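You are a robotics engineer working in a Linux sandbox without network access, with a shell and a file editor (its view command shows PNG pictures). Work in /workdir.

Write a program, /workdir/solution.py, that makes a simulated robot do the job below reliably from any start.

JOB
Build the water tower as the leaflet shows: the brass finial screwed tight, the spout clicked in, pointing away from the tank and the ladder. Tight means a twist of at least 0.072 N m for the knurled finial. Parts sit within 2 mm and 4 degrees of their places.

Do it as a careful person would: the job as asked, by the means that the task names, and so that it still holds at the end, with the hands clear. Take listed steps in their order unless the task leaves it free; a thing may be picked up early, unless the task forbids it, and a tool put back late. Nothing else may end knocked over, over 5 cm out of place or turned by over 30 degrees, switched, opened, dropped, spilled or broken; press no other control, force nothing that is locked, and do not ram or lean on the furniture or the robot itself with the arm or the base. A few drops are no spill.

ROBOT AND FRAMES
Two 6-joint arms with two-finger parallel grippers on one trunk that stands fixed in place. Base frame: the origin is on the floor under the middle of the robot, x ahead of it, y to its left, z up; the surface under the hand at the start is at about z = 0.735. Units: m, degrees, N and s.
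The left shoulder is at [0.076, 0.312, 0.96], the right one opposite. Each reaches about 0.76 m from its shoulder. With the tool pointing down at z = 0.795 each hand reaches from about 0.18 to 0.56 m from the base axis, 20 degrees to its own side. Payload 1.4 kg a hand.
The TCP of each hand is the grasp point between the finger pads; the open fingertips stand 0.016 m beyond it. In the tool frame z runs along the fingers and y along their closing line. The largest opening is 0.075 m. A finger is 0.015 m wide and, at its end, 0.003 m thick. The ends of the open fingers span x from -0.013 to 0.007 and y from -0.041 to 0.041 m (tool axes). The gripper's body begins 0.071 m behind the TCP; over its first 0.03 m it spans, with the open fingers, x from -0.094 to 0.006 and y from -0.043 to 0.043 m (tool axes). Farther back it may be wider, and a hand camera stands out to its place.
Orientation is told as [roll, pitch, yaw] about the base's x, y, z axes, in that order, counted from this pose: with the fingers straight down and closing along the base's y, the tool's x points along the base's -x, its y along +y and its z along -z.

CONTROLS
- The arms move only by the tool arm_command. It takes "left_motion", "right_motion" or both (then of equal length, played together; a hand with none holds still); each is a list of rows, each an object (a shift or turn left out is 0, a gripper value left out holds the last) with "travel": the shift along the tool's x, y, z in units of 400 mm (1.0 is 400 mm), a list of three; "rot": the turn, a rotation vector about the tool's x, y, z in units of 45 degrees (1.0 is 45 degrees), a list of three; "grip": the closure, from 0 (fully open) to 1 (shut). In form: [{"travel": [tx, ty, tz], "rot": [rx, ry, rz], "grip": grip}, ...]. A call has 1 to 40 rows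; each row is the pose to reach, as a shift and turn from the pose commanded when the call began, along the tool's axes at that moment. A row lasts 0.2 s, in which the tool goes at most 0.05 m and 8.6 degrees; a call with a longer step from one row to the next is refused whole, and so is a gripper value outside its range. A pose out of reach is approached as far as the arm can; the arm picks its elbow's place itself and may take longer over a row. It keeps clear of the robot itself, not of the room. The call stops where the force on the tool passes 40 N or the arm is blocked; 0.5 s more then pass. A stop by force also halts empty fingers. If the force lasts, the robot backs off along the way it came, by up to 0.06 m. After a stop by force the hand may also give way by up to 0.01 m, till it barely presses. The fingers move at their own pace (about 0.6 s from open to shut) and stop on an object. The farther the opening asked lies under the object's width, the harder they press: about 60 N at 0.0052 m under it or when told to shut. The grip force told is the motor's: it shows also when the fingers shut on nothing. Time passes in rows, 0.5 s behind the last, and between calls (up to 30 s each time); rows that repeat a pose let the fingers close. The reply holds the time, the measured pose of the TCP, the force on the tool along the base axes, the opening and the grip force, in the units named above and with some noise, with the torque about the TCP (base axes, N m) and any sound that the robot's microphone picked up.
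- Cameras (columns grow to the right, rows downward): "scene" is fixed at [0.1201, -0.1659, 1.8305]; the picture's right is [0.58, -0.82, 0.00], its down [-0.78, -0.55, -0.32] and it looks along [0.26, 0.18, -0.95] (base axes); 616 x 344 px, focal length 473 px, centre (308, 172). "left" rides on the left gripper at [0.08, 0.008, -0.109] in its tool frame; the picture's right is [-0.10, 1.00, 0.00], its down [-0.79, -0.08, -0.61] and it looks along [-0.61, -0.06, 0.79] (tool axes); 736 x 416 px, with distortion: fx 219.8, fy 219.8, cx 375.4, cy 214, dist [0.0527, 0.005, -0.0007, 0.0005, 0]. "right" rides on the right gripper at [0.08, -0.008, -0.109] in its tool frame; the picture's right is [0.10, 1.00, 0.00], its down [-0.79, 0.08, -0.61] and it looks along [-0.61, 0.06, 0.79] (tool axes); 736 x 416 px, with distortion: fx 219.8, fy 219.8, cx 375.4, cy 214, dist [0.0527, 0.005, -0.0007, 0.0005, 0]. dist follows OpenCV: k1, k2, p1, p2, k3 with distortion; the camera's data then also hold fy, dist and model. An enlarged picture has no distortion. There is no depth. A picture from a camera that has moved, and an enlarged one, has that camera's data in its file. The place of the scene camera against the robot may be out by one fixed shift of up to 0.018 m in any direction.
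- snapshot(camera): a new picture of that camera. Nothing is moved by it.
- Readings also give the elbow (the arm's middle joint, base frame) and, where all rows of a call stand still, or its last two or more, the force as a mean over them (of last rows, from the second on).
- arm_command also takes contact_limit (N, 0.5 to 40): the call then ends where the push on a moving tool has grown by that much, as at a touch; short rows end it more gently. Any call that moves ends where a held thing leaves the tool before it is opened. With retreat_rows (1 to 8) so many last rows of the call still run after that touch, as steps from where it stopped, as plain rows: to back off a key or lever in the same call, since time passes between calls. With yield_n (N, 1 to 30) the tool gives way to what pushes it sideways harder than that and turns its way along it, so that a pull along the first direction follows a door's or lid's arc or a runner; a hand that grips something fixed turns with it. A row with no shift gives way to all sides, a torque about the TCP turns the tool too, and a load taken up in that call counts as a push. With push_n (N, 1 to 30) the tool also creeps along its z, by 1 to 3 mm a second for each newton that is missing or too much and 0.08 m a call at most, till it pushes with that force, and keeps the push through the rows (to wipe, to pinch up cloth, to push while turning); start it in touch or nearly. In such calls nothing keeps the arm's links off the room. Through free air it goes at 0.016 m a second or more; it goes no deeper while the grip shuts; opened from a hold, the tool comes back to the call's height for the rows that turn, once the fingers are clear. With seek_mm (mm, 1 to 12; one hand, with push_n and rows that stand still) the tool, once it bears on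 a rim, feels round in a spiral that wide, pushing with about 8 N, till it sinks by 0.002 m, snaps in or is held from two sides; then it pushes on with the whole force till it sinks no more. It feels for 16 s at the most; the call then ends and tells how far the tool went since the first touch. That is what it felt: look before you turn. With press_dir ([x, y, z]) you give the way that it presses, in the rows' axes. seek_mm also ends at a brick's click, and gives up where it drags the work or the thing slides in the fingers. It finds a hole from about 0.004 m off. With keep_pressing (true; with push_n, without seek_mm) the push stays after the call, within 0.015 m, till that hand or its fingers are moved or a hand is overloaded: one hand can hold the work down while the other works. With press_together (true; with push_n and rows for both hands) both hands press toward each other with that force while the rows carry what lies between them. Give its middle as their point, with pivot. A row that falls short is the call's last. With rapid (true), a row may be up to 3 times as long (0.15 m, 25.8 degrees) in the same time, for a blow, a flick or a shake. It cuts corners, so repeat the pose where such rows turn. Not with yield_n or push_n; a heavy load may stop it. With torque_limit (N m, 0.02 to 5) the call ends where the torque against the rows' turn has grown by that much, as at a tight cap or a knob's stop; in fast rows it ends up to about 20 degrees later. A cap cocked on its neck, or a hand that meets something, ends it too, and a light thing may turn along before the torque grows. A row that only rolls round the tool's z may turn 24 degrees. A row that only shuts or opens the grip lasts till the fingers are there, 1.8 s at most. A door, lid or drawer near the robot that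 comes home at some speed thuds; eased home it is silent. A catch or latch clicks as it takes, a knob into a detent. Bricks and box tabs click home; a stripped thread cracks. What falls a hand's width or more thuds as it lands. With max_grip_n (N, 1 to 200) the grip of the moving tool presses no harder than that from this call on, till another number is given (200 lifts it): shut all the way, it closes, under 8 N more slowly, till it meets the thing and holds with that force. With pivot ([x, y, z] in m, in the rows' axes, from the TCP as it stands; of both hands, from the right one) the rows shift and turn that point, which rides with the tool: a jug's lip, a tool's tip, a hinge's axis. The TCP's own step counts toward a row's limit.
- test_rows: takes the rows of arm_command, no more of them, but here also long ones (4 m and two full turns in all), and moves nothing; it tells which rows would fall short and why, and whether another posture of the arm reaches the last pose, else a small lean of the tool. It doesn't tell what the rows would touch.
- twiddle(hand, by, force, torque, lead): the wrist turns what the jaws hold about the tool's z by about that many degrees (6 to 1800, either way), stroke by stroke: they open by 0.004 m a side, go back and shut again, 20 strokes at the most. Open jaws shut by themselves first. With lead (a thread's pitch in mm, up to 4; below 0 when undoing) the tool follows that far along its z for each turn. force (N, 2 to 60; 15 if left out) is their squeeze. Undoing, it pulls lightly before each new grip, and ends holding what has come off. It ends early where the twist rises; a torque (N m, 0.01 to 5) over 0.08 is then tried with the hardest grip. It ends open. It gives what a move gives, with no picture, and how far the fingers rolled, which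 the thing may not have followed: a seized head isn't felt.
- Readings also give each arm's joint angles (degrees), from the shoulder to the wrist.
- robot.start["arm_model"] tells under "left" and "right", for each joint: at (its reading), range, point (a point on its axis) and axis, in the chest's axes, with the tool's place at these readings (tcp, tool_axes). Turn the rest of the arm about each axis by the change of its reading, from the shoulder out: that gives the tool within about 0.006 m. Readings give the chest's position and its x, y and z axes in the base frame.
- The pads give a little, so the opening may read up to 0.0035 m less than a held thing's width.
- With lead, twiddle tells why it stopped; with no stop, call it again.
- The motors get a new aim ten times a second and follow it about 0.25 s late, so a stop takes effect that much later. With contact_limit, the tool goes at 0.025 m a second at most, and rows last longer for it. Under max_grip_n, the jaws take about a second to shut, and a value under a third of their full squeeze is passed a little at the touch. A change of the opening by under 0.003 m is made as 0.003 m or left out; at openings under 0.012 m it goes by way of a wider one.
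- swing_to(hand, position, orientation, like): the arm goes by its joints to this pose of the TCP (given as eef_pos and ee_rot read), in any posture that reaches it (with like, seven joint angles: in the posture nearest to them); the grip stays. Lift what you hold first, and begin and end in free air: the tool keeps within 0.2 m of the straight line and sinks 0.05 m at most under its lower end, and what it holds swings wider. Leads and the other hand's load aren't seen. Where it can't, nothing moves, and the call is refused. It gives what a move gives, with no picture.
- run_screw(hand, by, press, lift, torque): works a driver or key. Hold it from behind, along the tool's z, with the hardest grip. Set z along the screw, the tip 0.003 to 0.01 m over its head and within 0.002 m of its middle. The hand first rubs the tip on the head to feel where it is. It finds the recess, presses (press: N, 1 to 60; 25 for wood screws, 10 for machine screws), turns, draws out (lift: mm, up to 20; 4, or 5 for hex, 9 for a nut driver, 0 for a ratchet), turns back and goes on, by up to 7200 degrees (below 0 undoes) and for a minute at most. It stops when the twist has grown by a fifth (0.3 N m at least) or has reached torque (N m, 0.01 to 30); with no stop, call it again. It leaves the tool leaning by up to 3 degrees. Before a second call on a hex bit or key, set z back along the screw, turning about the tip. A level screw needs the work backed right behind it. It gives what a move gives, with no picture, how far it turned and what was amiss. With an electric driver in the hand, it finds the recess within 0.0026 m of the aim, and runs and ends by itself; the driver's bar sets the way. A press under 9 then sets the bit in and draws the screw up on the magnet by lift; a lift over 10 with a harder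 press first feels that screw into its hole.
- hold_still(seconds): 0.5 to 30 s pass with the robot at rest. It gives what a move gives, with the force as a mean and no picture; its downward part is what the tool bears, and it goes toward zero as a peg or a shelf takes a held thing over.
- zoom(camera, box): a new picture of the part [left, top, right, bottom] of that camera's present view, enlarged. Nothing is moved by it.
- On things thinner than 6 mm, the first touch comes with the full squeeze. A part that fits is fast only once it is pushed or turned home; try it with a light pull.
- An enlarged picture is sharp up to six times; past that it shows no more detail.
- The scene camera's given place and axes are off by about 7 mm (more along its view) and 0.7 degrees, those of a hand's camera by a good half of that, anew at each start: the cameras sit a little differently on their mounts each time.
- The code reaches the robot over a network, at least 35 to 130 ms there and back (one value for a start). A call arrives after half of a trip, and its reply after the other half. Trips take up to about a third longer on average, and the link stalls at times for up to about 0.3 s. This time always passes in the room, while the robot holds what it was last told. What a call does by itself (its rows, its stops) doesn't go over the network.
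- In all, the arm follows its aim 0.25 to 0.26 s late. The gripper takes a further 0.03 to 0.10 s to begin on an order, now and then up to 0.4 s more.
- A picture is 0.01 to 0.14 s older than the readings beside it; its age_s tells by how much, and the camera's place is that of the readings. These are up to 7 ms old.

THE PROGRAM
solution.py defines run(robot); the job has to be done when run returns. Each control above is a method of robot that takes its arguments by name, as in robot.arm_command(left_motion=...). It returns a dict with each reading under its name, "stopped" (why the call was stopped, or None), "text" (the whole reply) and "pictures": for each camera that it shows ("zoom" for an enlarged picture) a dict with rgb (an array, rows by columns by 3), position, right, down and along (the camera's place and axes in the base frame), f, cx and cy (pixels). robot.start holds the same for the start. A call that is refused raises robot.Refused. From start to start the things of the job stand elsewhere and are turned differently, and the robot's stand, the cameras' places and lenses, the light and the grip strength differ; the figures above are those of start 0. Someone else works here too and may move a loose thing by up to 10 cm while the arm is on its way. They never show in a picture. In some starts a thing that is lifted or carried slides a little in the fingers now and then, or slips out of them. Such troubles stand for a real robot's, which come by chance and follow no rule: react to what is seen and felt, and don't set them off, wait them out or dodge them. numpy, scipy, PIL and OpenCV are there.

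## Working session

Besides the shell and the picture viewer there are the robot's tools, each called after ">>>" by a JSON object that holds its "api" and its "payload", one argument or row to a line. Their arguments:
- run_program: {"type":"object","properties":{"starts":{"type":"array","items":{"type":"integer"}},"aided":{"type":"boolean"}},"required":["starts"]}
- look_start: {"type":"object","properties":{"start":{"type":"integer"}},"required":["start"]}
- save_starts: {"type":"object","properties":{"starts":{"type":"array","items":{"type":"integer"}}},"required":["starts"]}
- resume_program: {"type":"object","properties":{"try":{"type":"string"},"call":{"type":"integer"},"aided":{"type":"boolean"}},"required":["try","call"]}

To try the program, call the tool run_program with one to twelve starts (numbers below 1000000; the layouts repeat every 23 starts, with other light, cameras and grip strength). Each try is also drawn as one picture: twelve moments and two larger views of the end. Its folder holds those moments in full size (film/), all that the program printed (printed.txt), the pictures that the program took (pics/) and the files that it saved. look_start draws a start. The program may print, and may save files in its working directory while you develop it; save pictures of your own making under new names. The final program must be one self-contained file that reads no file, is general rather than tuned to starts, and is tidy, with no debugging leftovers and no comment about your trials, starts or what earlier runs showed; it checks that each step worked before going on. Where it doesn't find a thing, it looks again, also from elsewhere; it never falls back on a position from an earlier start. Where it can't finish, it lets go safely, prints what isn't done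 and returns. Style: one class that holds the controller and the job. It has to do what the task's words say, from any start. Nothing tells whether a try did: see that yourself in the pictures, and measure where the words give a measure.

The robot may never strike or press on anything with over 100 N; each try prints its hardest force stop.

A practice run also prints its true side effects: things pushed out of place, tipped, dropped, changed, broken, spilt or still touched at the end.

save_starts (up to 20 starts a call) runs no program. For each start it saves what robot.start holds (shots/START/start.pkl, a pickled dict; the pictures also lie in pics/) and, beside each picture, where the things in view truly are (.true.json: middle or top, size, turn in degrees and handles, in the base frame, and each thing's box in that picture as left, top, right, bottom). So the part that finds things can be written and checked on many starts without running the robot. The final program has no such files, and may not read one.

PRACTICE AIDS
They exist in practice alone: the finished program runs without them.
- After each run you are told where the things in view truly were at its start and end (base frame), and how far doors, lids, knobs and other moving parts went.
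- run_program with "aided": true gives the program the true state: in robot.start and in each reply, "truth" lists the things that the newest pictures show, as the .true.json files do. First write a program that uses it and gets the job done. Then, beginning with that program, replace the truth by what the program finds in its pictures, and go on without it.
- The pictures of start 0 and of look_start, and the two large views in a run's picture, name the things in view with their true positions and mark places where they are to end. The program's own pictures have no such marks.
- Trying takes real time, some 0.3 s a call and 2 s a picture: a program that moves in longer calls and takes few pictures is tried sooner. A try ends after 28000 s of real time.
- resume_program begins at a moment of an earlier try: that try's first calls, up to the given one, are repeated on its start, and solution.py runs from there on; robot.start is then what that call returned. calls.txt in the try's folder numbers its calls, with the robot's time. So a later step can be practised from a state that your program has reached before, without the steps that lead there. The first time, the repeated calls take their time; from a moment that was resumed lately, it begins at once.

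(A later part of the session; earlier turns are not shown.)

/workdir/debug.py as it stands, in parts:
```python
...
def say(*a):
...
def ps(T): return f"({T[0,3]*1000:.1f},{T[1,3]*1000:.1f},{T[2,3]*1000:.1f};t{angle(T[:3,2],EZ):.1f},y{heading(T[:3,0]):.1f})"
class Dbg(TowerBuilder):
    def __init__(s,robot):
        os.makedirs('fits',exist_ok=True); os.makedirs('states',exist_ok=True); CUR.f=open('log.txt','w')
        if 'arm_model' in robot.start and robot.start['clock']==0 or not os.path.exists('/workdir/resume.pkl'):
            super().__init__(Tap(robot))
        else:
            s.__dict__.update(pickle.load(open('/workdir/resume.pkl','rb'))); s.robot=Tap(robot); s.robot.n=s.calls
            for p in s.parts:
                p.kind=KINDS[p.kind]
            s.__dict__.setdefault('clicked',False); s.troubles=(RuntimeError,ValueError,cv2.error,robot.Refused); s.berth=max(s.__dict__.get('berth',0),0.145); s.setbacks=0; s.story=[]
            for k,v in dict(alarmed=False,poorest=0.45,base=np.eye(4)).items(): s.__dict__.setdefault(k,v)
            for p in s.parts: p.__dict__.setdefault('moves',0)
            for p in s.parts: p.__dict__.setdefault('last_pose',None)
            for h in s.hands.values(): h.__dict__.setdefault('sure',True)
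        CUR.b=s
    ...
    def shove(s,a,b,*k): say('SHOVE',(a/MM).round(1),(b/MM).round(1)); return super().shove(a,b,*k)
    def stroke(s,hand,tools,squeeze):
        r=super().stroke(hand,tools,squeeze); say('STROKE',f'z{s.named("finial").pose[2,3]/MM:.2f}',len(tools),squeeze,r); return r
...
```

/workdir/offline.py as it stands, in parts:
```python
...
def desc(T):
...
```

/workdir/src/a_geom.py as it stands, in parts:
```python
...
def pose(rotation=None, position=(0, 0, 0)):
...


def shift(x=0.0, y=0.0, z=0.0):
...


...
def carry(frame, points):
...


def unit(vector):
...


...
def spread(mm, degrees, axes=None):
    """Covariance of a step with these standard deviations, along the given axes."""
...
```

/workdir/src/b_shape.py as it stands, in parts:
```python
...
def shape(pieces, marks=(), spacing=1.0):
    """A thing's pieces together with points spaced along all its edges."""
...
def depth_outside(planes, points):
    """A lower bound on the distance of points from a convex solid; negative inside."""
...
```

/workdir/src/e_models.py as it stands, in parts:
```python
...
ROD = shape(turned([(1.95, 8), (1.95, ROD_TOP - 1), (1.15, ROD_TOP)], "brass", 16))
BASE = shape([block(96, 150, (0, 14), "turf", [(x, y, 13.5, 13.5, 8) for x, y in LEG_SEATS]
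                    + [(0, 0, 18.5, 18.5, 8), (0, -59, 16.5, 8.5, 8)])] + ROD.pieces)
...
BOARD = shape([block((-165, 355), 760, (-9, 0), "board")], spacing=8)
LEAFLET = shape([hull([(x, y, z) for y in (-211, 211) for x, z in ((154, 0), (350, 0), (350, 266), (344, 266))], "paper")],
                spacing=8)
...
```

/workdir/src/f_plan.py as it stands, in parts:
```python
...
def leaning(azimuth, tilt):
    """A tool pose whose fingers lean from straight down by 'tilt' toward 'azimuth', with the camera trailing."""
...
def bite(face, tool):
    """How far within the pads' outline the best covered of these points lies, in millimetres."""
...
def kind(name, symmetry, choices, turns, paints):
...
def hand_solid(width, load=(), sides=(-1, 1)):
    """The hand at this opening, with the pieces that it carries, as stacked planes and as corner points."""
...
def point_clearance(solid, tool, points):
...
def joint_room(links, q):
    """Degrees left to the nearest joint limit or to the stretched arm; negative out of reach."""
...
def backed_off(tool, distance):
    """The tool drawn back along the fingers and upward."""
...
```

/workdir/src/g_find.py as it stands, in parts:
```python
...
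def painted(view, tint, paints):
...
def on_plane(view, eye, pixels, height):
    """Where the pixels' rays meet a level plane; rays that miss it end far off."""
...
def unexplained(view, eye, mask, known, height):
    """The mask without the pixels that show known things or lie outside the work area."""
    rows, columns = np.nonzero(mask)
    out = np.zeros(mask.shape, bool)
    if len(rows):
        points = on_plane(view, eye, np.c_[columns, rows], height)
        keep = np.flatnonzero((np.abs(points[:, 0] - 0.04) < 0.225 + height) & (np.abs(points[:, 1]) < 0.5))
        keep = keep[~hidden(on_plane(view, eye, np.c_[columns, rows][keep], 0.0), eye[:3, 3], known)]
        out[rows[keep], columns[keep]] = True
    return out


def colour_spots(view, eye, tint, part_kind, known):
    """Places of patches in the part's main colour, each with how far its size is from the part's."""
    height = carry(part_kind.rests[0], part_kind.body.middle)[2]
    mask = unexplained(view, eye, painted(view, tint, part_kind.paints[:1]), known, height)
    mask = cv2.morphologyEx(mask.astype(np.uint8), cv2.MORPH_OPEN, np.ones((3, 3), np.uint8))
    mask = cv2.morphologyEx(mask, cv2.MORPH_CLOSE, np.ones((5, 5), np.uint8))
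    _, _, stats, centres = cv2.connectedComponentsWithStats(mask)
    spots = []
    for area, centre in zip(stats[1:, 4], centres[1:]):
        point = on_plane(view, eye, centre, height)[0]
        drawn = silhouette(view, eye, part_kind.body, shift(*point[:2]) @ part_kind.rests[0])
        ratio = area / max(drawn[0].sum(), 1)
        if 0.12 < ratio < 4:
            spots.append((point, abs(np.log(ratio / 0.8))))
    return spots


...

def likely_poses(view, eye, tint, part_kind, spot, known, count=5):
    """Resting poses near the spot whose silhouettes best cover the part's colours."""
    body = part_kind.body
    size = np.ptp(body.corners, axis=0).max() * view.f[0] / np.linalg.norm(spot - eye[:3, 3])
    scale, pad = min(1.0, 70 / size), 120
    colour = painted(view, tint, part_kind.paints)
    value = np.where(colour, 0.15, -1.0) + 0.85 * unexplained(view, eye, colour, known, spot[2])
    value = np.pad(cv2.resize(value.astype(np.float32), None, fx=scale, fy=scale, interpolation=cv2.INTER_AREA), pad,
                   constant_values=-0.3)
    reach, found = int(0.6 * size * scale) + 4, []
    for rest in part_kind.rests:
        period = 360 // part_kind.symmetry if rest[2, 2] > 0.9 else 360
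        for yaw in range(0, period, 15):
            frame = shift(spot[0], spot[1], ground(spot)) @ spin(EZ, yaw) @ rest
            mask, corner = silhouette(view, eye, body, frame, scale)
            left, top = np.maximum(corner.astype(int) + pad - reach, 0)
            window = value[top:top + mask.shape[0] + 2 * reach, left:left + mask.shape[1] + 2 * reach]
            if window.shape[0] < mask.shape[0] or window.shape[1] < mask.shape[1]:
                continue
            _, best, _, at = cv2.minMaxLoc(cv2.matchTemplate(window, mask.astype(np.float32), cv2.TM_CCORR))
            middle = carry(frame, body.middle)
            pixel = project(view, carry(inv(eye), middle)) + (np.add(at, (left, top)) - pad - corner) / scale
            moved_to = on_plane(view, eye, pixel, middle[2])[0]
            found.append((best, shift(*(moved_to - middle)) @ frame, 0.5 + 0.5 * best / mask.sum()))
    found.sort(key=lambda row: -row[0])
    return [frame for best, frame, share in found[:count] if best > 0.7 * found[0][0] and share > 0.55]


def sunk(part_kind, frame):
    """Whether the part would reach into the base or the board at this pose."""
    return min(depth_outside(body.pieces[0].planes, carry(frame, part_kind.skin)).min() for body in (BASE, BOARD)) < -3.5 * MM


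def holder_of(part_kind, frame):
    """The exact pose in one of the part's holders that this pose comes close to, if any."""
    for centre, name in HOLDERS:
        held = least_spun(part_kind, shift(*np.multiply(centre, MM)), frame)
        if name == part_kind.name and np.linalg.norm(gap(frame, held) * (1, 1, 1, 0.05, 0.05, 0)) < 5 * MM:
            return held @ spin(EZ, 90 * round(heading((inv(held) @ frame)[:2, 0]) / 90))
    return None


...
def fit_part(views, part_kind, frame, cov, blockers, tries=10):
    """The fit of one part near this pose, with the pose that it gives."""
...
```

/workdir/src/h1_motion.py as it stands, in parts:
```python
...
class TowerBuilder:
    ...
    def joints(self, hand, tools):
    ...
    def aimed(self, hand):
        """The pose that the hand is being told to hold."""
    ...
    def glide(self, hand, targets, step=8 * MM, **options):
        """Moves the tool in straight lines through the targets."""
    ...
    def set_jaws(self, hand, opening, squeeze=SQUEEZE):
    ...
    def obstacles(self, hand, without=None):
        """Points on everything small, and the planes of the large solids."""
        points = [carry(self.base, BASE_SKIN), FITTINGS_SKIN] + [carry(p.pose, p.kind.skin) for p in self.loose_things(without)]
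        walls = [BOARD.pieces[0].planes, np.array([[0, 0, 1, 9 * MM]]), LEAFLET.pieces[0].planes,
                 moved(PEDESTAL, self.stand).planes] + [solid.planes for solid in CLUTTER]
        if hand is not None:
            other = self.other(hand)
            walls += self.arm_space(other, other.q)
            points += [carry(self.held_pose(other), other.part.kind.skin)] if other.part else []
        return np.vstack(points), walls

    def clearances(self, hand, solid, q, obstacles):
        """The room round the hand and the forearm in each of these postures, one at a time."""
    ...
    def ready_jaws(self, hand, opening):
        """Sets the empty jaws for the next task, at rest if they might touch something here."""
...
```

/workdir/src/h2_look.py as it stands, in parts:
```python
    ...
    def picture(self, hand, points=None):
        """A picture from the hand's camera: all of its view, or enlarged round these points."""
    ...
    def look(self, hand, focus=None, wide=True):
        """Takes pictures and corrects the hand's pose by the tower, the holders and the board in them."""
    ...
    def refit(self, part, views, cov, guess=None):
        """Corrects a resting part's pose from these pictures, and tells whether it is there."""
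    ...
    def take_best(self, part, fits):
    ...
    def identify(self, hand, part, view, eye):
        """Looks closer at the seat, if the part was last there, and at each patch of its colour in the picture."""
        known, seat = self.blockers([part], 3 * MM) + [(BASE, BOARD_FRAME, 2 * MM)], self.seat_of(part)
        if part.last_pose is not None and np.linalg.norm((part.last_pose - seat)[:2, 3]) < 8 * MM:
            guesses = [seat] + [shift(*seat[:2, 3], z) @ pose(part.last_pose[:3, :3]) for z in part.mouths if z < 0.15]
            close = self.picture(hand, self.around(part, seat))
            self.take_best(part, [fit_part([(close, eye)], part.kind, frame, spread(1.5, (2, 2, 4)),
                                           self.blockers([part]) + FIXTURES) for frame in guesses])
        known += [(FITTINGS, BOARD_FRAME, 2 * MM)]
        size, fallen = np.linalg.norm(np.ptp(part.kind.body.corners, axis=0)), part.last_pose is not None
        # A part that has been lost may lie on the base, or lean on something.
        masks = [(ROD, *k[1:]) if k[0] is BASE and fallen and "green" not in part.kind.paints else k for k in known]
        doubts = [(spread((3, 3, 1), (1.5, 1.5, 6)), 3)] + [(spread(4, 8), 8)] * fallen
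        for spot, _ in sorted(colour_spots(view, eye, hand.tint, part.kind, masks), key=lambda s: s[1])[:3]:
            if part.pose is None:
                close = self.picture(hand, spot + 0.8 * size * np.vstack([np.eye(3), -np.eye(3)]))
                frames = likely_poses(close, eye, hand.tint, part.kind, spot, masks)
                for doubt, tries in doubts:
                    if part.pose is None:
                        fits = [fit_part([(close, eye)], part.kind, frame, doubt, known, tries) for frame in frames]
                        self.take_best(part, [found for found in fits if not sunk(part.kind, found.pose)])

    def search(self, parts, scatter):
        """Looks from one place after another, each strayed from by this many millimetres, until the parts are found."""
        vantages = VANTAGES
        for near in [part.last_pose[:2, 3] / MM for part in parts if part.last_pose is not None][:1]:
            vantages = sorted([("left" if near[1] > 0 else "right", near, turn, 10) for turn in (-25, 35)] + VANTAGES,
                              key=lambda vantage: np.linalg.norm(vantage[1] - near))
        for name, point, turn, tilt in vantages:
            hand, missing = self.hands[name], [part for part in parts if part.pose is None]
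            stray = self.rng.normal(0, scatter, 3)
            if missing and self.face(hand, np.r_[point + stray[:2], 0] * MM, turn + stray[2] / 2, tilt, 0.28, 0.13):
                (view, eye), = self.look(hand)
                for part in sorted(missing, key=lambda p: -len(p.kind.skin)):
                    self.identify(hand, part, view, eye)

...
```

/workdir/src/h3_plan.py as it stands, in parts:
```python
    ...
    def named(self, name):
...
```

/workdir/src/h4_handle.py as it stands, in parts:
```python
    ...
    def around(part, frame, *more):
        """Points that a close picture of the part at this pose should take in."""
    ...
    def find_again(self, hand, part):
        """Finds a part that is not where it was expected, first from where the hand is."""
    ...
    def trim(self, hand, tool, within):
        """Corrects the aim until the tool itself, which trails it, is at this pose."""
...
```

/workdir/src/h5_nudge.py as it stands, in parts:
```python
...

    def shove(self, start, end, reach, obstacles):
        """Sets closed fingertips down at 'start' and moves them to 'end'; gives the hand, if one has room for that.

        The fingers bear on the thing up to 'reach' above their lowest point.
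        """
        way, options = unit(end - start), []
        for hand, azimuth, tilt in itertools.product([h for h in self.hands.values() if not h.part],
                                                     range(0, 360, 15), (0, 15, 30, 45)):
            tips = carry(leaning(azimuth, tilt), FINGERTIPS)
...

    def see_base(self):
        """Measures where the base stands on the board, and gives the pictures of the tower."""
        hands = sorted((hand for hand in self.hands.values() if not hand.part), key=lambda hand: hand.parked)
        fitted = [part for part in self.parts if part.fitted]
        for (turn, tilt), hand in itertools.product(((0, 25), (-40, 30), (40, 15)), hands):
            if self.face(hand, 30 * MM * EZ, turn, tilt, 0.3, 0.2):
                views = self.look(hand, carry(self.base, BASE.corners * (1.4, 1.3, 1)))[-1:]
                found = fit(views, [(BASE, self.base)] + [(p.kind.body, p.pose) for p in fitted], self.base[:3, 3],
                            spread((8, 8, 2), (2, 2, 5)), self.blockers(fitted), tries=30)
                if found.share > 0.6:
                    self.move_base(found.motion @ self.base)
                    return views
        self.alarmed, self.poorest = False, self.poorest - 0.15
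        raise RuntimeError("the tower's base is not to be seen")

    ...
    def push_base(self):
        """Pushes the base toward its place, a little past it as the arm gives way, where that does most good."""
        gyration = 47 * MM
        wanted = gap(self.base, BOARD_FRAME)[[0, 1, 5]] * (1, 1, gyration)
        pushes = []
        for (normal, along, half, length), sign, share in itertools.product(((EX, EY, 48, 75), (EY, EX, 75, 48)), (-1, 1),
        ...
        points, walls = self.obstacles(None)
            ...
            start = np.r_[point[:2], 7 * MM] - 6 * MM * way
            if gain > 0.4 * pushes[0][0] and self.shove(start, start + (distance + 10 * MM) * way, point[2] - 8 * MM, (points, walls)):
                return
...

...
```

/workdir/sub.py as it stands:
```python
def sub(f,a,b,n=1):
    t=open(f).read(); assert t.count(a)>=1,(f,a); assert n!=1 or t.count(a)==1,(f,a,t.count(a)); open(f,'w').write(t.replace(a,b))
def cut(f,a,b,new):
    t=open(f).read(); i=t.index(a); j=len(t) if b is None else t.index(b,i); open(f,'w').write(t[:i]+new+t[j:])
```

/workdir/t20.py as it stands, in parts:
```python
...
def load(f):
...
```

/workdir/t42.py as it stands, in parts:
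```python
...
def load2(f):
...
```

View /workdir/view/a.png

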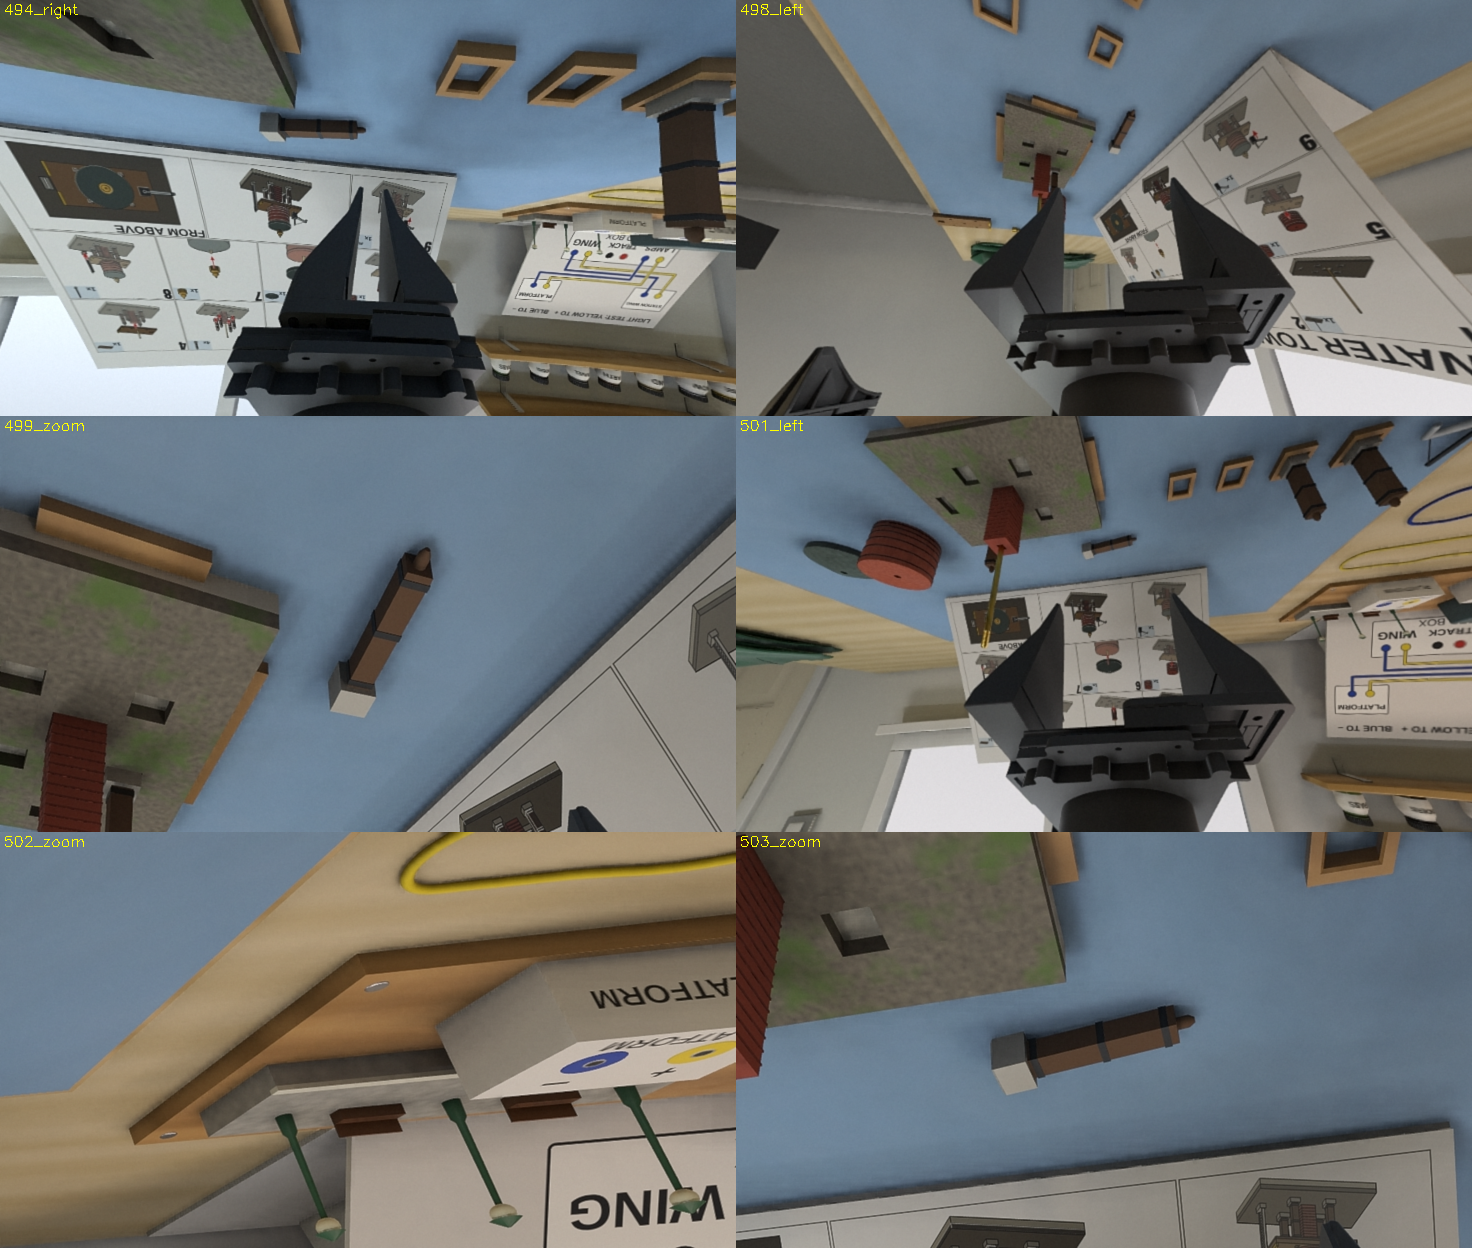

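```bash
cd /workdir && python3 - <<'E'
from sub import *
f='src/g_find.py'
sub(f,'''        keep = np.flatnonzero((np.abs(points[:, 0] - 0.04) < 0.225 + height) & (np.abs(points[:, 1]) < 0.5))''',
'''        keep = np.flatnonzero((np.abs(points[:, 0] - 0.04) < 0.225 + height) & (np.abs(points[:, 1]) < 0.45))''')
cut(f,'def colour_spots(','    mask = cv2.morphologyEx(mask.astype','''def evidence(view, eye, tint, paints, known, height, anywhere):
    """How much each pixel speaks for a thing in these paints that is not known yet, from -1 to 1.

    With 'anywhere', the thing may lie on the base, and all that covers the board's blue counts a little.
    """
    colour = painted(view, tint, paints)
    others = [(ROD, *thing[1:]) if thing[0] is BASE and anywhere and "green" not in paints else thing for thing in known]
    value = np.where(colour, 0.15, -1.0) + 0.85 * unexplained(view, eye, colour, others, height)
    if anywhere:
        columns, rows = np.meshgrid(*(np.arange(1.5, size, 4) for size in view.size))
        x, y, _ = on_plane(view, eye, np.c_[columns.ravel(), rows.ravel()], 0.0).T
        board = ((np.abs(x + 0.005) < 0.155) & (np.abs(y) < 0.375)).reshape(rows.shape).astype(np.uint8)
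        logs = np.log(np.maximum(view.image, 3) / tint)
        covered = (cv2.resize(board, colour.shape[::-1]) > 0) & (logs[..., 0] - logs[..., 2] > 0.22)
        value[unexplained(view, eye, covered & (value < 0), known, 0.0)] = 0.7
    return value


def colour_spots(view, eye, tint, part_kind, known, anywhere):
    """Places of patches in the part's main colour, each with how far its size is from the part's."""
    height = carry(part_kind.rests[0], part_kind.body.middle)[2]
    mask = evidence(view, eye, tint, part_kind.paints[:1], known, height, anywhere) > 0.5
''')
sub(f,'spot, known, count=5):','spot, known, anywhere, count=5):')
sub(f,'''    colour = painted(view, tint, part_kind.paints)
    value = np.where(colour, 0.15, -1.0) + 0.85 * unexplained(view, eye, colour, known, spot[2])
    value = np.pad''','''    value = evidence(view, eye, tint, part_kind.paints, known, spot[2], anywhere)
    value = np.pad''')
cut(f,'def sunk(','def holder_of','''def sunk(part_kind, frame):
    """Whether the part would reach into the base, the board or the table at this pose."""
    solids = BASE.pieces[0].planes, BOARD.pieces[0].planes, TABLE
    return min(depth_outside(planes, carry(frame, part_kind.skin)).min() for planes in solids) < -3.5 * MM


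''')
sub('src/e_models.py','LEAFLET = ','TABLE = np.array([[0, 0, 1, 9 * MM]])\nLEAFLET = ')
sub('src/h1_motion.py','np.array([[0, 0, 1, 9 * MM]])','TABLE')
f='src/h2_look.py'
cut(f,'        size, fallen = ','    def search(','''        size, anywhere = np.linalg.norm(np.ptp(part.kind.body.corners, axis=0)), part.moves > 0
        for spot, _ in sorted(colour_spots(view, eye, hand.tint, part.kind, known, anywhere), key=lambda s: s[1])[:3]:
            if part.pose is None:
                close = self.picture(hand, spot + 0.8 * size * np.vstack([np.eye(3), -np.eye(3)]))
                frames = likely_poses(close, eye, hand.tint, part.kind, spot, known, anywhere)
                # A part that has fallen may lean on something.
                for doubt, tries in [(spread((3, 3, 1), (1.5, 1.5, 6)), 3)] + [(spread(3, 7), 8)] * anywhere:
                    fits = [fit_part([(close, eye)], part.kind, f, doubt, known, tries) for f in frames if part.pose is None]
                    self.take_best(part, [found for found in fits if np.linalg.norm(found.step[:3]) < 15 * MM
                                          and not sunk(part.kind, found.pose)])

''')
f='src/h5_nudge.py'
cut(f,'    def shove(','    def see_base(','''    def pinches(self, part, way, obstacles):
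        """Ways to catch any bit of the part between the fingers and drag it this far: cost, hand, tool pose, opening."""
        own = carry(part.pose, part.kind.skin)
        low, high, middle = own[:, 2].min(), own[:, 2].max(), own.mean(0)
        turns = [leaning(azimuth, tilt) for azimuth in range(0, 360, 15) for tilt in (0, 15, 30, 45)]
        turns = [shift(*-min(carry(turn, FINGERTIPS), key=lambda tip: tip[2])) @ turn for turn in turns]
        spots = own[self.rng.choice(len(own), 40), :2] + self.rng.normal(0, 3 * MM, (40, 2))
        tools = np.array([shift(*spot, self.rng.uniform(low + 1.5 * MM, max(low + 2 * MM, high - 7 * MM))) @ turn
                          for spot in spots for turn in turns])
        solids = {opening * MM: hand_solid(opening * MM) for opening in (16, 26, 40, 72)}
        for hand in self.hands.values():
            for tool in tools[joint_room(hand.links, self.joints(hand, tools)) > 4]:
                opening = next((w for w, solid in solids.items() if point_clearance(solid, tool, own) > 1.5 * MM), None)
                caught = own[np.abs((own - tool[:3, 3]) @ tool[:3, 1]) < (opening or 0) / 2]
                if len(caught) and bite(caught, tool) > 3:
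                    end = shift(*way, 2 * MM) @ tool
                    q = self.joints(hand, [tool, backed_off(tool, 15 * MM), backed_off(tool, HOVER), end, backed_off(end, HOVER)])
                    room = joint_room(hand.links, q).min()
                    clear = min(self.clearances(hand, solids[opening], q, obstacles)) if room > 4 else 0.0
                    if clear > 1 * MM:
                        yield (np.exp(-room / 8) + 3 * np.exp(-clear / (2 * MM)) + 3 * np.exp(-bite(caught, tool) / 3)
                               + 20 * (opening + np.linalg.norm((tool[:3, 3] - middle)[:2]))), hand, tool, opening

    def dislodge(self, part):
        """Catches a part that cannot be grasped where it lies as best it can, and drags it toward more room."""
        obstacles, own = self.obstacles(None, part), carry(part.pose, part.kind.skin)[:, :2]
        near = KDTree(obstacles[0][:, :2])

        def merit(way):
            rooms = [near.query(own + share * way)[0].min() for share in np.linspace(0, 1, 7)]
            outside = np.abs(own.mean(0) + way + (0.04, 0)) - (0.08, 0.32)
            return min(rooms[-1], 40 * MM) + 3 * min(rooms) - np.maximum(outside, 0).sum() + self.rng.normal(0, 3 * MM)

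        ways = [length * MM * np.array([np.cos(t), np.sin(t)]) for length in (20, 45) for t in np.arange(24) * 15 * DEG]
        for way in sorted(ways, key=merit, reverse=True)[:9:4]:
            best = min(self.pinches(part, way, obstacles), key=lambda pinch: pinch[0], default=None)
            if best:
                break
        else:
            raise RuntimeError(f"the fingers find no room round the {part.kind.name}")
        _, hand, tool, opening = best
        hand.span, middle = opening - 7 * MM, carry(part.pose, part.kind.body.middle)
        self.ready_jaws(hand, opening)
        self.go(hand, backed_off(tool, HOVER))
        if self.refit(part, self.look(hand, self.around(part, part.pose))[-1:], spread(2, 3)):
            tool = shift(*(carry(part.pose, part.kind.body.middle) - middle)[:2]) @ tool
            for distance in (12 * MM, 0):
                self.glide(hand, [backed_off(tool, distance)], 5 * MM)
                self.trim(hand, backed_off(tool, distance), 1 * MM)
            self.set_jaws(hand, 0.0, 15.0)
            self.glide(hand, [shift(z=2 * MM) @ tool, shift(*way, 2 * MM) @ tool], 3 * MM)
            self.set_jaws(hand, opening)
            self.glide(hand, [backed_off(self.tool(hand), HOVER)], 5 * MM)
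            part.pose = shift(*way) @ part.pose
        self.find_again(hand, part)

    def shove(self, start, end, top, obstacles):
        """Pushes a thing of this height with the closed fingertips, from 'start' to 'end', if a hand has room for that."""
        way, options = unit(end - start), []
        for hand, azimuth, tilt in itertools.product([h for h in self.hands.values() if not h.part],
                                                     range(0, 360, 15), (0, 15, 30, 45)):
            tips = carry(leaning(azimuth, tilt), FINGERTIPS)
            lower, low = (tips[tips[:, 2] - tips[:, 2].min() < top - start[2] - below * MM] for below in (4, 1))
            lead = np.r_[low[:, :2].mean(0), tips[:, 2].min()] + way * ((low - low.mean(0)) @ way).max()
            first, last = (shift(*(point - lead)) @ leaning(azimuth, tilt) for point in (start, end))
            tools = [backed_off(first, HOVER), shift(z=12 * MM) @ first, first, last,
                     shift(*(12 * MM * EZ - 9 * MM * way)) @ last, backed_off(last, HOVER)]
            q = self.joints(hand, tools)
            room = joint_room(hand.links, q).min()
            clear = min(self.clearances(hand, hand_solid(0), q, obstacles)) if room > 4 else 0.0
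            if clear > 0.3 * MM:
                overhang = (low @ way).max() - (lower @ way).max()
                options.append((np.exp(-room / 8) + 3 * np.exp(-clear / (2 * MM)) + overhang / (1.5 * MM), hand, tools))
        if options:
            _, hand, tools = min(options, key=lambda option: option[0])
            self.ready_jaws(hand, 0.0)
            self.go(hand, tools[0])
            self.look(hand)
            self.glide(hand, tools[1:2])
            self.trim(hand, tools[1], 0.8 * MM)
            lowered = shift(z=-12 * MM) @ self.aimed(hand)
            self.glide(hand, [lowered] + [shift(*(end - start)) @ lowered] * 2, 2 * MM)
            self.glide(hand, tools[4:], 4 * MM)
        return bool(options)

''')
sub(f,'point[2] - 8 * MM, (points, walls))','max(point[2], 14 * MM), (points, walls))')
sub(f,'''            if gain > 0.4 * pushes[0][0] and self.shove(start, start + (distance + 10 * MM) * way, max(point[2], 14 * MM), (points, walls)):''','''            end = start + (distance + 10 * MM) * way
            if gain > 0.4 * pushes[0][0] and self.shove(start, end, max(point[2], 14 * MM), (points, walls)):''')
sub('debug.py',"    def stroke(s,hand","    def dislodge(s,part): say('DISLODGE',ps(part.pose)); super().dislodge(part)\n    def stroke(s,hand")
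E
cat > t44.py <<'E'
from t42 import *
for f,n in (('runs/024_start22/states/0822_spout.pkl','spout'),('runs/026_start11/states/0430_leg.pkl','leg')):
    b=load2(f); p=b.named(n)
    b.ready_jaws=lambda h,o: print(h.name,o)
    def go(h,T): print(desc(T),(backed_off(T,-HOVER)[:3,3]/MM).round(1)); raise Stop
    b.go=go; pi=b.pinches
    def pinches(p,way,o):
        r=list(pi(p,way,o)); print('way',way/MM,len(r)); return r
    b.pinches=pinches
    for k in range(2):
        t=time.time()
        try: b.dislodge(p)
        except Stop: print(ps(p.pose),time.time()-t)
E
python3 t44.py; ls runs/026_start11/pics/49*; cat runs/026_start11/pics/498_left.json | head -c 600
```

```text
way [-38.971  22.5  ] 90
left 0.04
az-105/t45 [39.5 98.2 19.7]
(52.8,84.0,7.4;t89.8,y88.8) 16.805818557739258
way [-38.971  22.5  ] 102
left 0.016
az0/t15 [36.5 93.5 23.5]
(52.8,84.0,7.4;t89.8,y88.8) 15.957176446914673
way [ 0. 45.] 125
left 0.04
az-30/t45 [78.7 61.7 21. ]
(85.1,41.6,6.9;t93.0,y-80.6) 2.832321882247925
way [ 0. 45.] 117
left 0.026000000000000002
az-45/t45 [85.6 50.8 19.5]
(85.1,41.6,6.9;t93.0,y-80.6) 2.6357622146606445
runs/026_start11/pics/494_right.json
runs/026_start11/pics/494_right.png
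runs/026_start11/pics/498_left.json
runs/026_start11/pics/498_left.png
runs/026_start11/pics/499_zoom.json
runs/026_start11/pics/499_zoom.png
{"position": [0.4834, 0.1321, 0.9478], "right": [0.8982, 0.4224, 0.122], "down": [0.0659, -0.4037, 0.9125], "along": [0.4347, -0.8115, -0.3904], "f": 219.8, "cx": 375.4, "cy": 214.0, "fy": 219.8, "dist": [0.0527, 0.005, -0.0007, 0.0005, 0], "model": "radial", "age_s": 0.03}
```

```bash
cd /workdir && mkdir -p resume && python3 - <<'E'
from sub import *
sub('debug.py',"if 'arm_model' in robot.start and robot.start['clock']==0 or not os.path.exists('/workdir/resume.pkl'):","if 'arm_model' in robot.start and robot.start['clock']==0:")
sub('debug.py',"s.__dict__.update(pickle.load(open('/workdir/resume.pkl','rb')));","s.__dict__.update(min((pickle.load(open(f,'rb')) for f in glob.glob('/workdir/resume/*.pkl')),key=lambda d:sum(np.linalg.norm(h.read[:3,3]-robot.start[n+'_eef_pos']) for n,h in d['hands'].items())));")
E
cp runs/024_start22/states/0822_spout.pkl resume/a.pkl; cp runs/026_start11/states/0430_leg.pkl resume/b.pkl
```

```text
(no output)
```

>>> {"api": "resume_program", "payload": {
  "try": "026_start11",
  "call": 430
}}

```text
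start 11: the program ran to its end; ended at 1384 s after 344 calls; force stops 0; side effects: none; picture: runs/027_start11/film.png
truly, at the start (base frame, m): boarded pipe shaft middle [0.39, -0.04, 0.775], turned 66.0 degrees; timber leg middle [0.54, 0.17, 0.778], turned -90.0 degrees; timber leg middle [0.54, 0.125, 0.778], turned -90.0 degrees; timber leg middle [0.54, 0.08, 0.778], turned -90.0 degrees; timber leg middle [0.54, 0.035, 0.778], turned -90.0 degrees; plank deck middle [0.395, -0.45, 0.751], turned 1.0 degrees; stave tank middle [0.558, -0.266, 0.769], turned 69.0 degrees; conical roof middle [0.576, -0.364, 0.754], turned 77.0 degrees; ladder middle [0.46, 0.18, 0.79], turned -90.0 degrees; knurled finial middle [0.51, -0.471, 0.751], turned 6.0 degrees; filler spout middle [0.542, 0.229, 0.75], turned 74.0 degrees; blue lead middle [0.64, 0.422, 0.737]; tower base middle [0.515, -0.12, 0.822], turned -90.0 degrees; green club t-shirt middle [0.484, -0.78, 0.765], its own corners (two of the hem, then the upper outer ends) [[0.406, -0.759, 0.737], [0.473, -0.809, 0.74], [0.471, -0.866, 0.736], [0.429, -0.691, 0.736]], the middle of its top edge [0.582, -0.805, 0.744], 18% lying open
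truly, at the end (base frame, m): boarded pipe shaft middle [0.516, -0.119, 0.783], turned 0.0 degrees; timber leg middle [0.54, 0.17, 0.778], turned -90.0 degrees; timber leg middle [0.54, 0.125, 0.778], turned -90.0 degrees; timber leg middle [0.536, -0.174, 0.763], turned -2.0 degrees; timber leg middle [0.538, -0.006, 0.749], turned -99.0 degrees; plank deck middle [0.395, -0.45, 0.751], turned 1.0 degrees; stave tank middle [0.558, -0.266, 0.769], turned 69.0 degrees; conical roof middle [0.576, -0.364, 0.754], turned 77.0 degrees; ladder middle [0.46, 0.18, 0.79], turned -90.0 degrees; knurled finial middle [0.51, -0.474, 0.751], turned -85.0 degrees; filler spout middle [0.542, 0.229, 0.75], turned 74.0 degrees; tower base middle [0.515, -0.119, 0.822], turned -90.0 degrees; blue project board middle [0.61, -0.12, 0.742], turned -90.0 degrees; water tower leaflet middle [0.767, -0.12, 0.877], turned -90.0 degrees
[774] leg Setback: the fingers find no room round the leg
[774] leg Setback: the fingers find no room round the leg
[774] leg Setback: the fingers find no room round the leg
[774] leg Traceback (most recent call last):
  File "<all>", line 2194, in advance
    self.dislodge(part)
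    ~~~~~~~~~~~~~^^^^^^
  File "/workdir/debug.py", line 86, in dislodge
    def dislodge(s,part): say('DISLODGE',ps(part.pose)); super().dislodge(part)
                                                         ~~~~~~~~~~~~~~~~^^^^^^
  File "<all>", line 2052, in dislodge
    raise RuntimeError(f"the fingers find no room round the {part.kind.name}")
RuntimeError: the fingers find no room round the leg

During handling of the above exception, another exception occurred:

Traceback (most recent call last):
  File "/workdir/debug.py", line 75, in advance
    if s.setbacks>LIMIT[0]: raise KeyError('too many setbacks: '+str(e))
                            ^^^^^^^^^^^^^^^^^^^^^^^^^^^^^^^^^^^^^^^^^^^^
KeyError: 'too many setbacks: the fingers find no room round the leg'
leg:20m/0t@774
end calls 774 pics 138 clock 1382.1 O [ 0.519 -0.102  0.744]
shaft*(0.3,-0.0,7.6;t0.0,y90.2) leg(342.7,526.2,7.5;t102.9,y-171.6) leg*(21.0,-23.3,8.0;t0.1,y89.8) leg(25.0,245.0,0.0;t0.0,y0.0) leg(25.0,290.0,0.0;t0.0,y0.0) deck(-120.4,-331.4,4.7;t0.5,y90.6) tank(46.0,-146.1,-2.4;t0.6,y2.2) roof(60.9,-245.6,2.9;t0.5,y-0.1) finial(-17.1,-355.0,7.3;t90.0,y-174.6) ladder(-55.0,300.0,0.0;t0.0,y0.0) spout(9.5,370.3,5.4;t90.3,y-8.3)
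```

>>> {"api": "resume_program", "payload": {
  "try": "024_start22",
  "call": 822
}}

```text
start 22: the program ran to its end; ended at 1635 s after 114 calls; force stops 0; side effects: none; picture: runs/028_start22/film.png
truly, at the start (base frame, m): boarded pipe shaft middle [0.444, 0.113, 0.775], turned 150.0 degrees; timber leg middle [0.49, 0.22, 0.778], turned -90.0 degrees; timber leg middle [0.49, 0.175, 0.778], turned -90.0 degrees; timber leg middle [0.49, 0.13, 0.778], turned -90.0 degrees; timber leg middle [0.49, 0.085, 0.778], turned -90.0 degrees; plank deck middle [0.33, -0.371, 0.751], turned -84.0 degrees; stave tank middle [0.473, -0.265, 0.769], turned -4.0 degrees; conical roof middle [0.362, -0.231, 0.754], turned 106.0 degrees; ladder middle [0.41, 0.23, 0.79], turned -90.0 degrees; knurled finial middle [0.463, -0.403, 0.751], turned 47.0 degrees; filler spout middle [0.495, 0.029, 0.749], turned -90.0 degrees; tower base middle [0.465, -0.07, 0.822], turned -90.0 degrees; blue project board middle [0.56, -0.07, 0.742], turned -90.0 degrees; blue lead middle [0.59, 0.471, 0.737]
truly, at the end (base frame, m): boarded pipe shaft middle [0.465, -0.069, 0.783], turned 89.0 degrees; timber leg middle [0.444, -0.092, 0.786], turned -90.0 degrees; timber leg middle [0.445, -0.046, 0.786], turned -91.0 degrees; timber leg middle [0.486, -0.093, 0.786], turned 0.0 degrees; timber leg middle [0.487, -0.047, 0.786], turned 180.0 degrees; plank deck middle [0.466, -0.069, 0.821], turned -92.0 degrees; stave tank middle [0.466, -0.069, 0.848], turned -29.0 degrees; conical roof middle [0.465, -0.069, 0.883], turned 55.0 degrees; ladder middle [0.465, -0.128, 0.798], turned -90.0 degrees; knurled finial middle [0.465, -0.069, 0.905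], turned 118.0 degrees; filler spout middle [0.467, -0.011, 0.84], turned -92.0 degrees; green club t-shirt middle [0.433, -0.73, 0.765], its own corners (two of the hem, then the upper outer ends) [[0.356, -0.709, 0.737], [0.422, -0.759, 0.74], [0.421, -0.816, 0.736], [0.378, -0.641, 0.736]], the middle of its top edge [0.532, -0.755, 0.744], 18% lying open; blue lead middle [0.59, 0.471, 0.737]
   SOUND 926 heard: snap
spout:5m/3t@931
end calls 936 pics 36 clock 1635.0 O [ 0.471 -0.078  0.744]
shaft*(0.1,0.1,7.5;t0.1,y0.1) leg*(21.2,23.0,8.0;t0.1,y-89.7) leg*(21.0,-23.1,8.0;t0.3,y89.5) leg*(-20.9,23.3,8.0;t0.2,y-0.4) leg*(-20.8,-23.2,8.0;t0.1,y0.5) deck*(-0.3,0.4,69.9;t0.2,y0.3) tank*(0.7,0.2,78.9;t0.3,y-14.7) roof*(-0.6,0.1,128.9;t0.2,y-44.5) finial*(0.0,0.0,147.9;t0.0,y-0.0) ladder*(0.2,-59.3,8.2;t0.7,y-0.0) spout*(-0.5,43.4,72.8;t0.2,y0.3)
```

```bash
cd /workdir; grep "DISLODGE\|SETBACK\|PLAN\|BASE" runs/028_start22/log.txt | cut -c1-150; echo; grep "DISLODGE\|SETBACK\|PLAN\|BASE" runs/027_start11/log.txt | uniq | cut -c1-150
```

```text
[822] PLAN none spout
[822] PLAN none spout
[822] DISLODGE (52.8,84.0,7.4;t89.8,y88.8)
[835] PLAN spout left take az-16/t40 (7.0,101.2,5.6;t89.8,y-2.3) w4 2.1s
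[848] PLAN spout left put az90/t-50 (-55.0,215.0,0.0;t0.0,y90.0) w4 1.9s
[874] PLAN spout left take az63/t-19/l9 (-66.3,186.1,6.7;t74.1,y90.8) w4 0.5s
[890] PLAN spout left put az0/t55 (-0.5,43.4,72.8;t0.2,y0.3) w4 0.0s
[935] BASE (-1.1,-0.1,1.5;t0.0,y-0.5)
[935] BASE (0.0,0.0,0.0;t0.0,y0.0)

[430] PLAN none leg
[430] DISLODGE (85.1,41.6,6.9;t93.0,y-80.6)
[448] PLAN none leg
[448] DISLODGE (85.0,103.6,7.6;t93.0,y-38.8)
[465] PLAN none leg
[465] DISLODGE (42.2,108.1,7.2;t92.9,y-47.2)
[485] PLAN none leg
[485] DISLODGE (63.1,104.1,7.6;t93.0,y3.1)
[494] PLAN none leg
[494] DISLODGE (126.4,119.4,7.5;t93.1,y-4.7)
[514] PLAN none leg
[514] DISLODGE (107.3,118.4,8.6;t93.1,y17.8)
[538] PLAN none leg
[538] DISLODGE (92.1,128.0,7.8;t93.2,y24.8)
[558] PLAN none leg
[558] DISLODGE (81.0,137.8,7.4;t93.0,y8.9)
[575] PLAN none leg
[575] DISLODGE (71.5,121.4,7.5;t93.1,y-9.7)
[605] PLAN none leg
[605] DISLODGE (55.8,116.0,7.6;t93.6,y3.2)
[626] PLAN none leg
[626] DISLODGE (11.5,109.5,8.2;t93.5,y-11.5)
[643] PLAN none leg
[643] DISLODGE (33.2,102.3,7.6;t93.3,y-38.8)
[676] PLAN none leg
[676] DISLODGE (53.1,92.3,7.5;t93.1,y-31.6)
[694] PLAN none leg
[694] DISLODGE (35.6,99.7,7.5;t93.0,y-35.4)
[720] PLAN none leg
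[720] DISLODGE (56.4,95.9,7.4;t93.0,y-17.5)
[749] PLAN none leg
[749] DISLODGE (39.4,106.6,7.6;t93.0,y-17.9)
[774] PLAN none leg
[774] DISLODGE (342.7,526.2,7.5;t102.9,y-171.6)
[774] SETBACK leg the fingers find no room round the leg ['advance', 'dislodge', 'dislodge']
[774] PLAN none leg
[774] DISLODGE (342.7,526.2,7.5;t102.9,y-171.6)
[774] SETBACK leg the fingers find no room round the leg ['advance', 'dislodge', 'dislodge']
[774] PLAN none leg
[774] DISLODGE (342.7,526.2,7.5;t102.9,y-171.6)
[774] SETBACK leg the fingers find no room round the leg ['advance', 'dislodge', 'dislodge']
[774] PLAN none leg
[774] DISLODGE (342.7,526.2,7.5;t102.9,y-171.6)
[774] SETBACK leg the fingers find no room round the leg ['advance', 'dislodge', 'dislodge']
```

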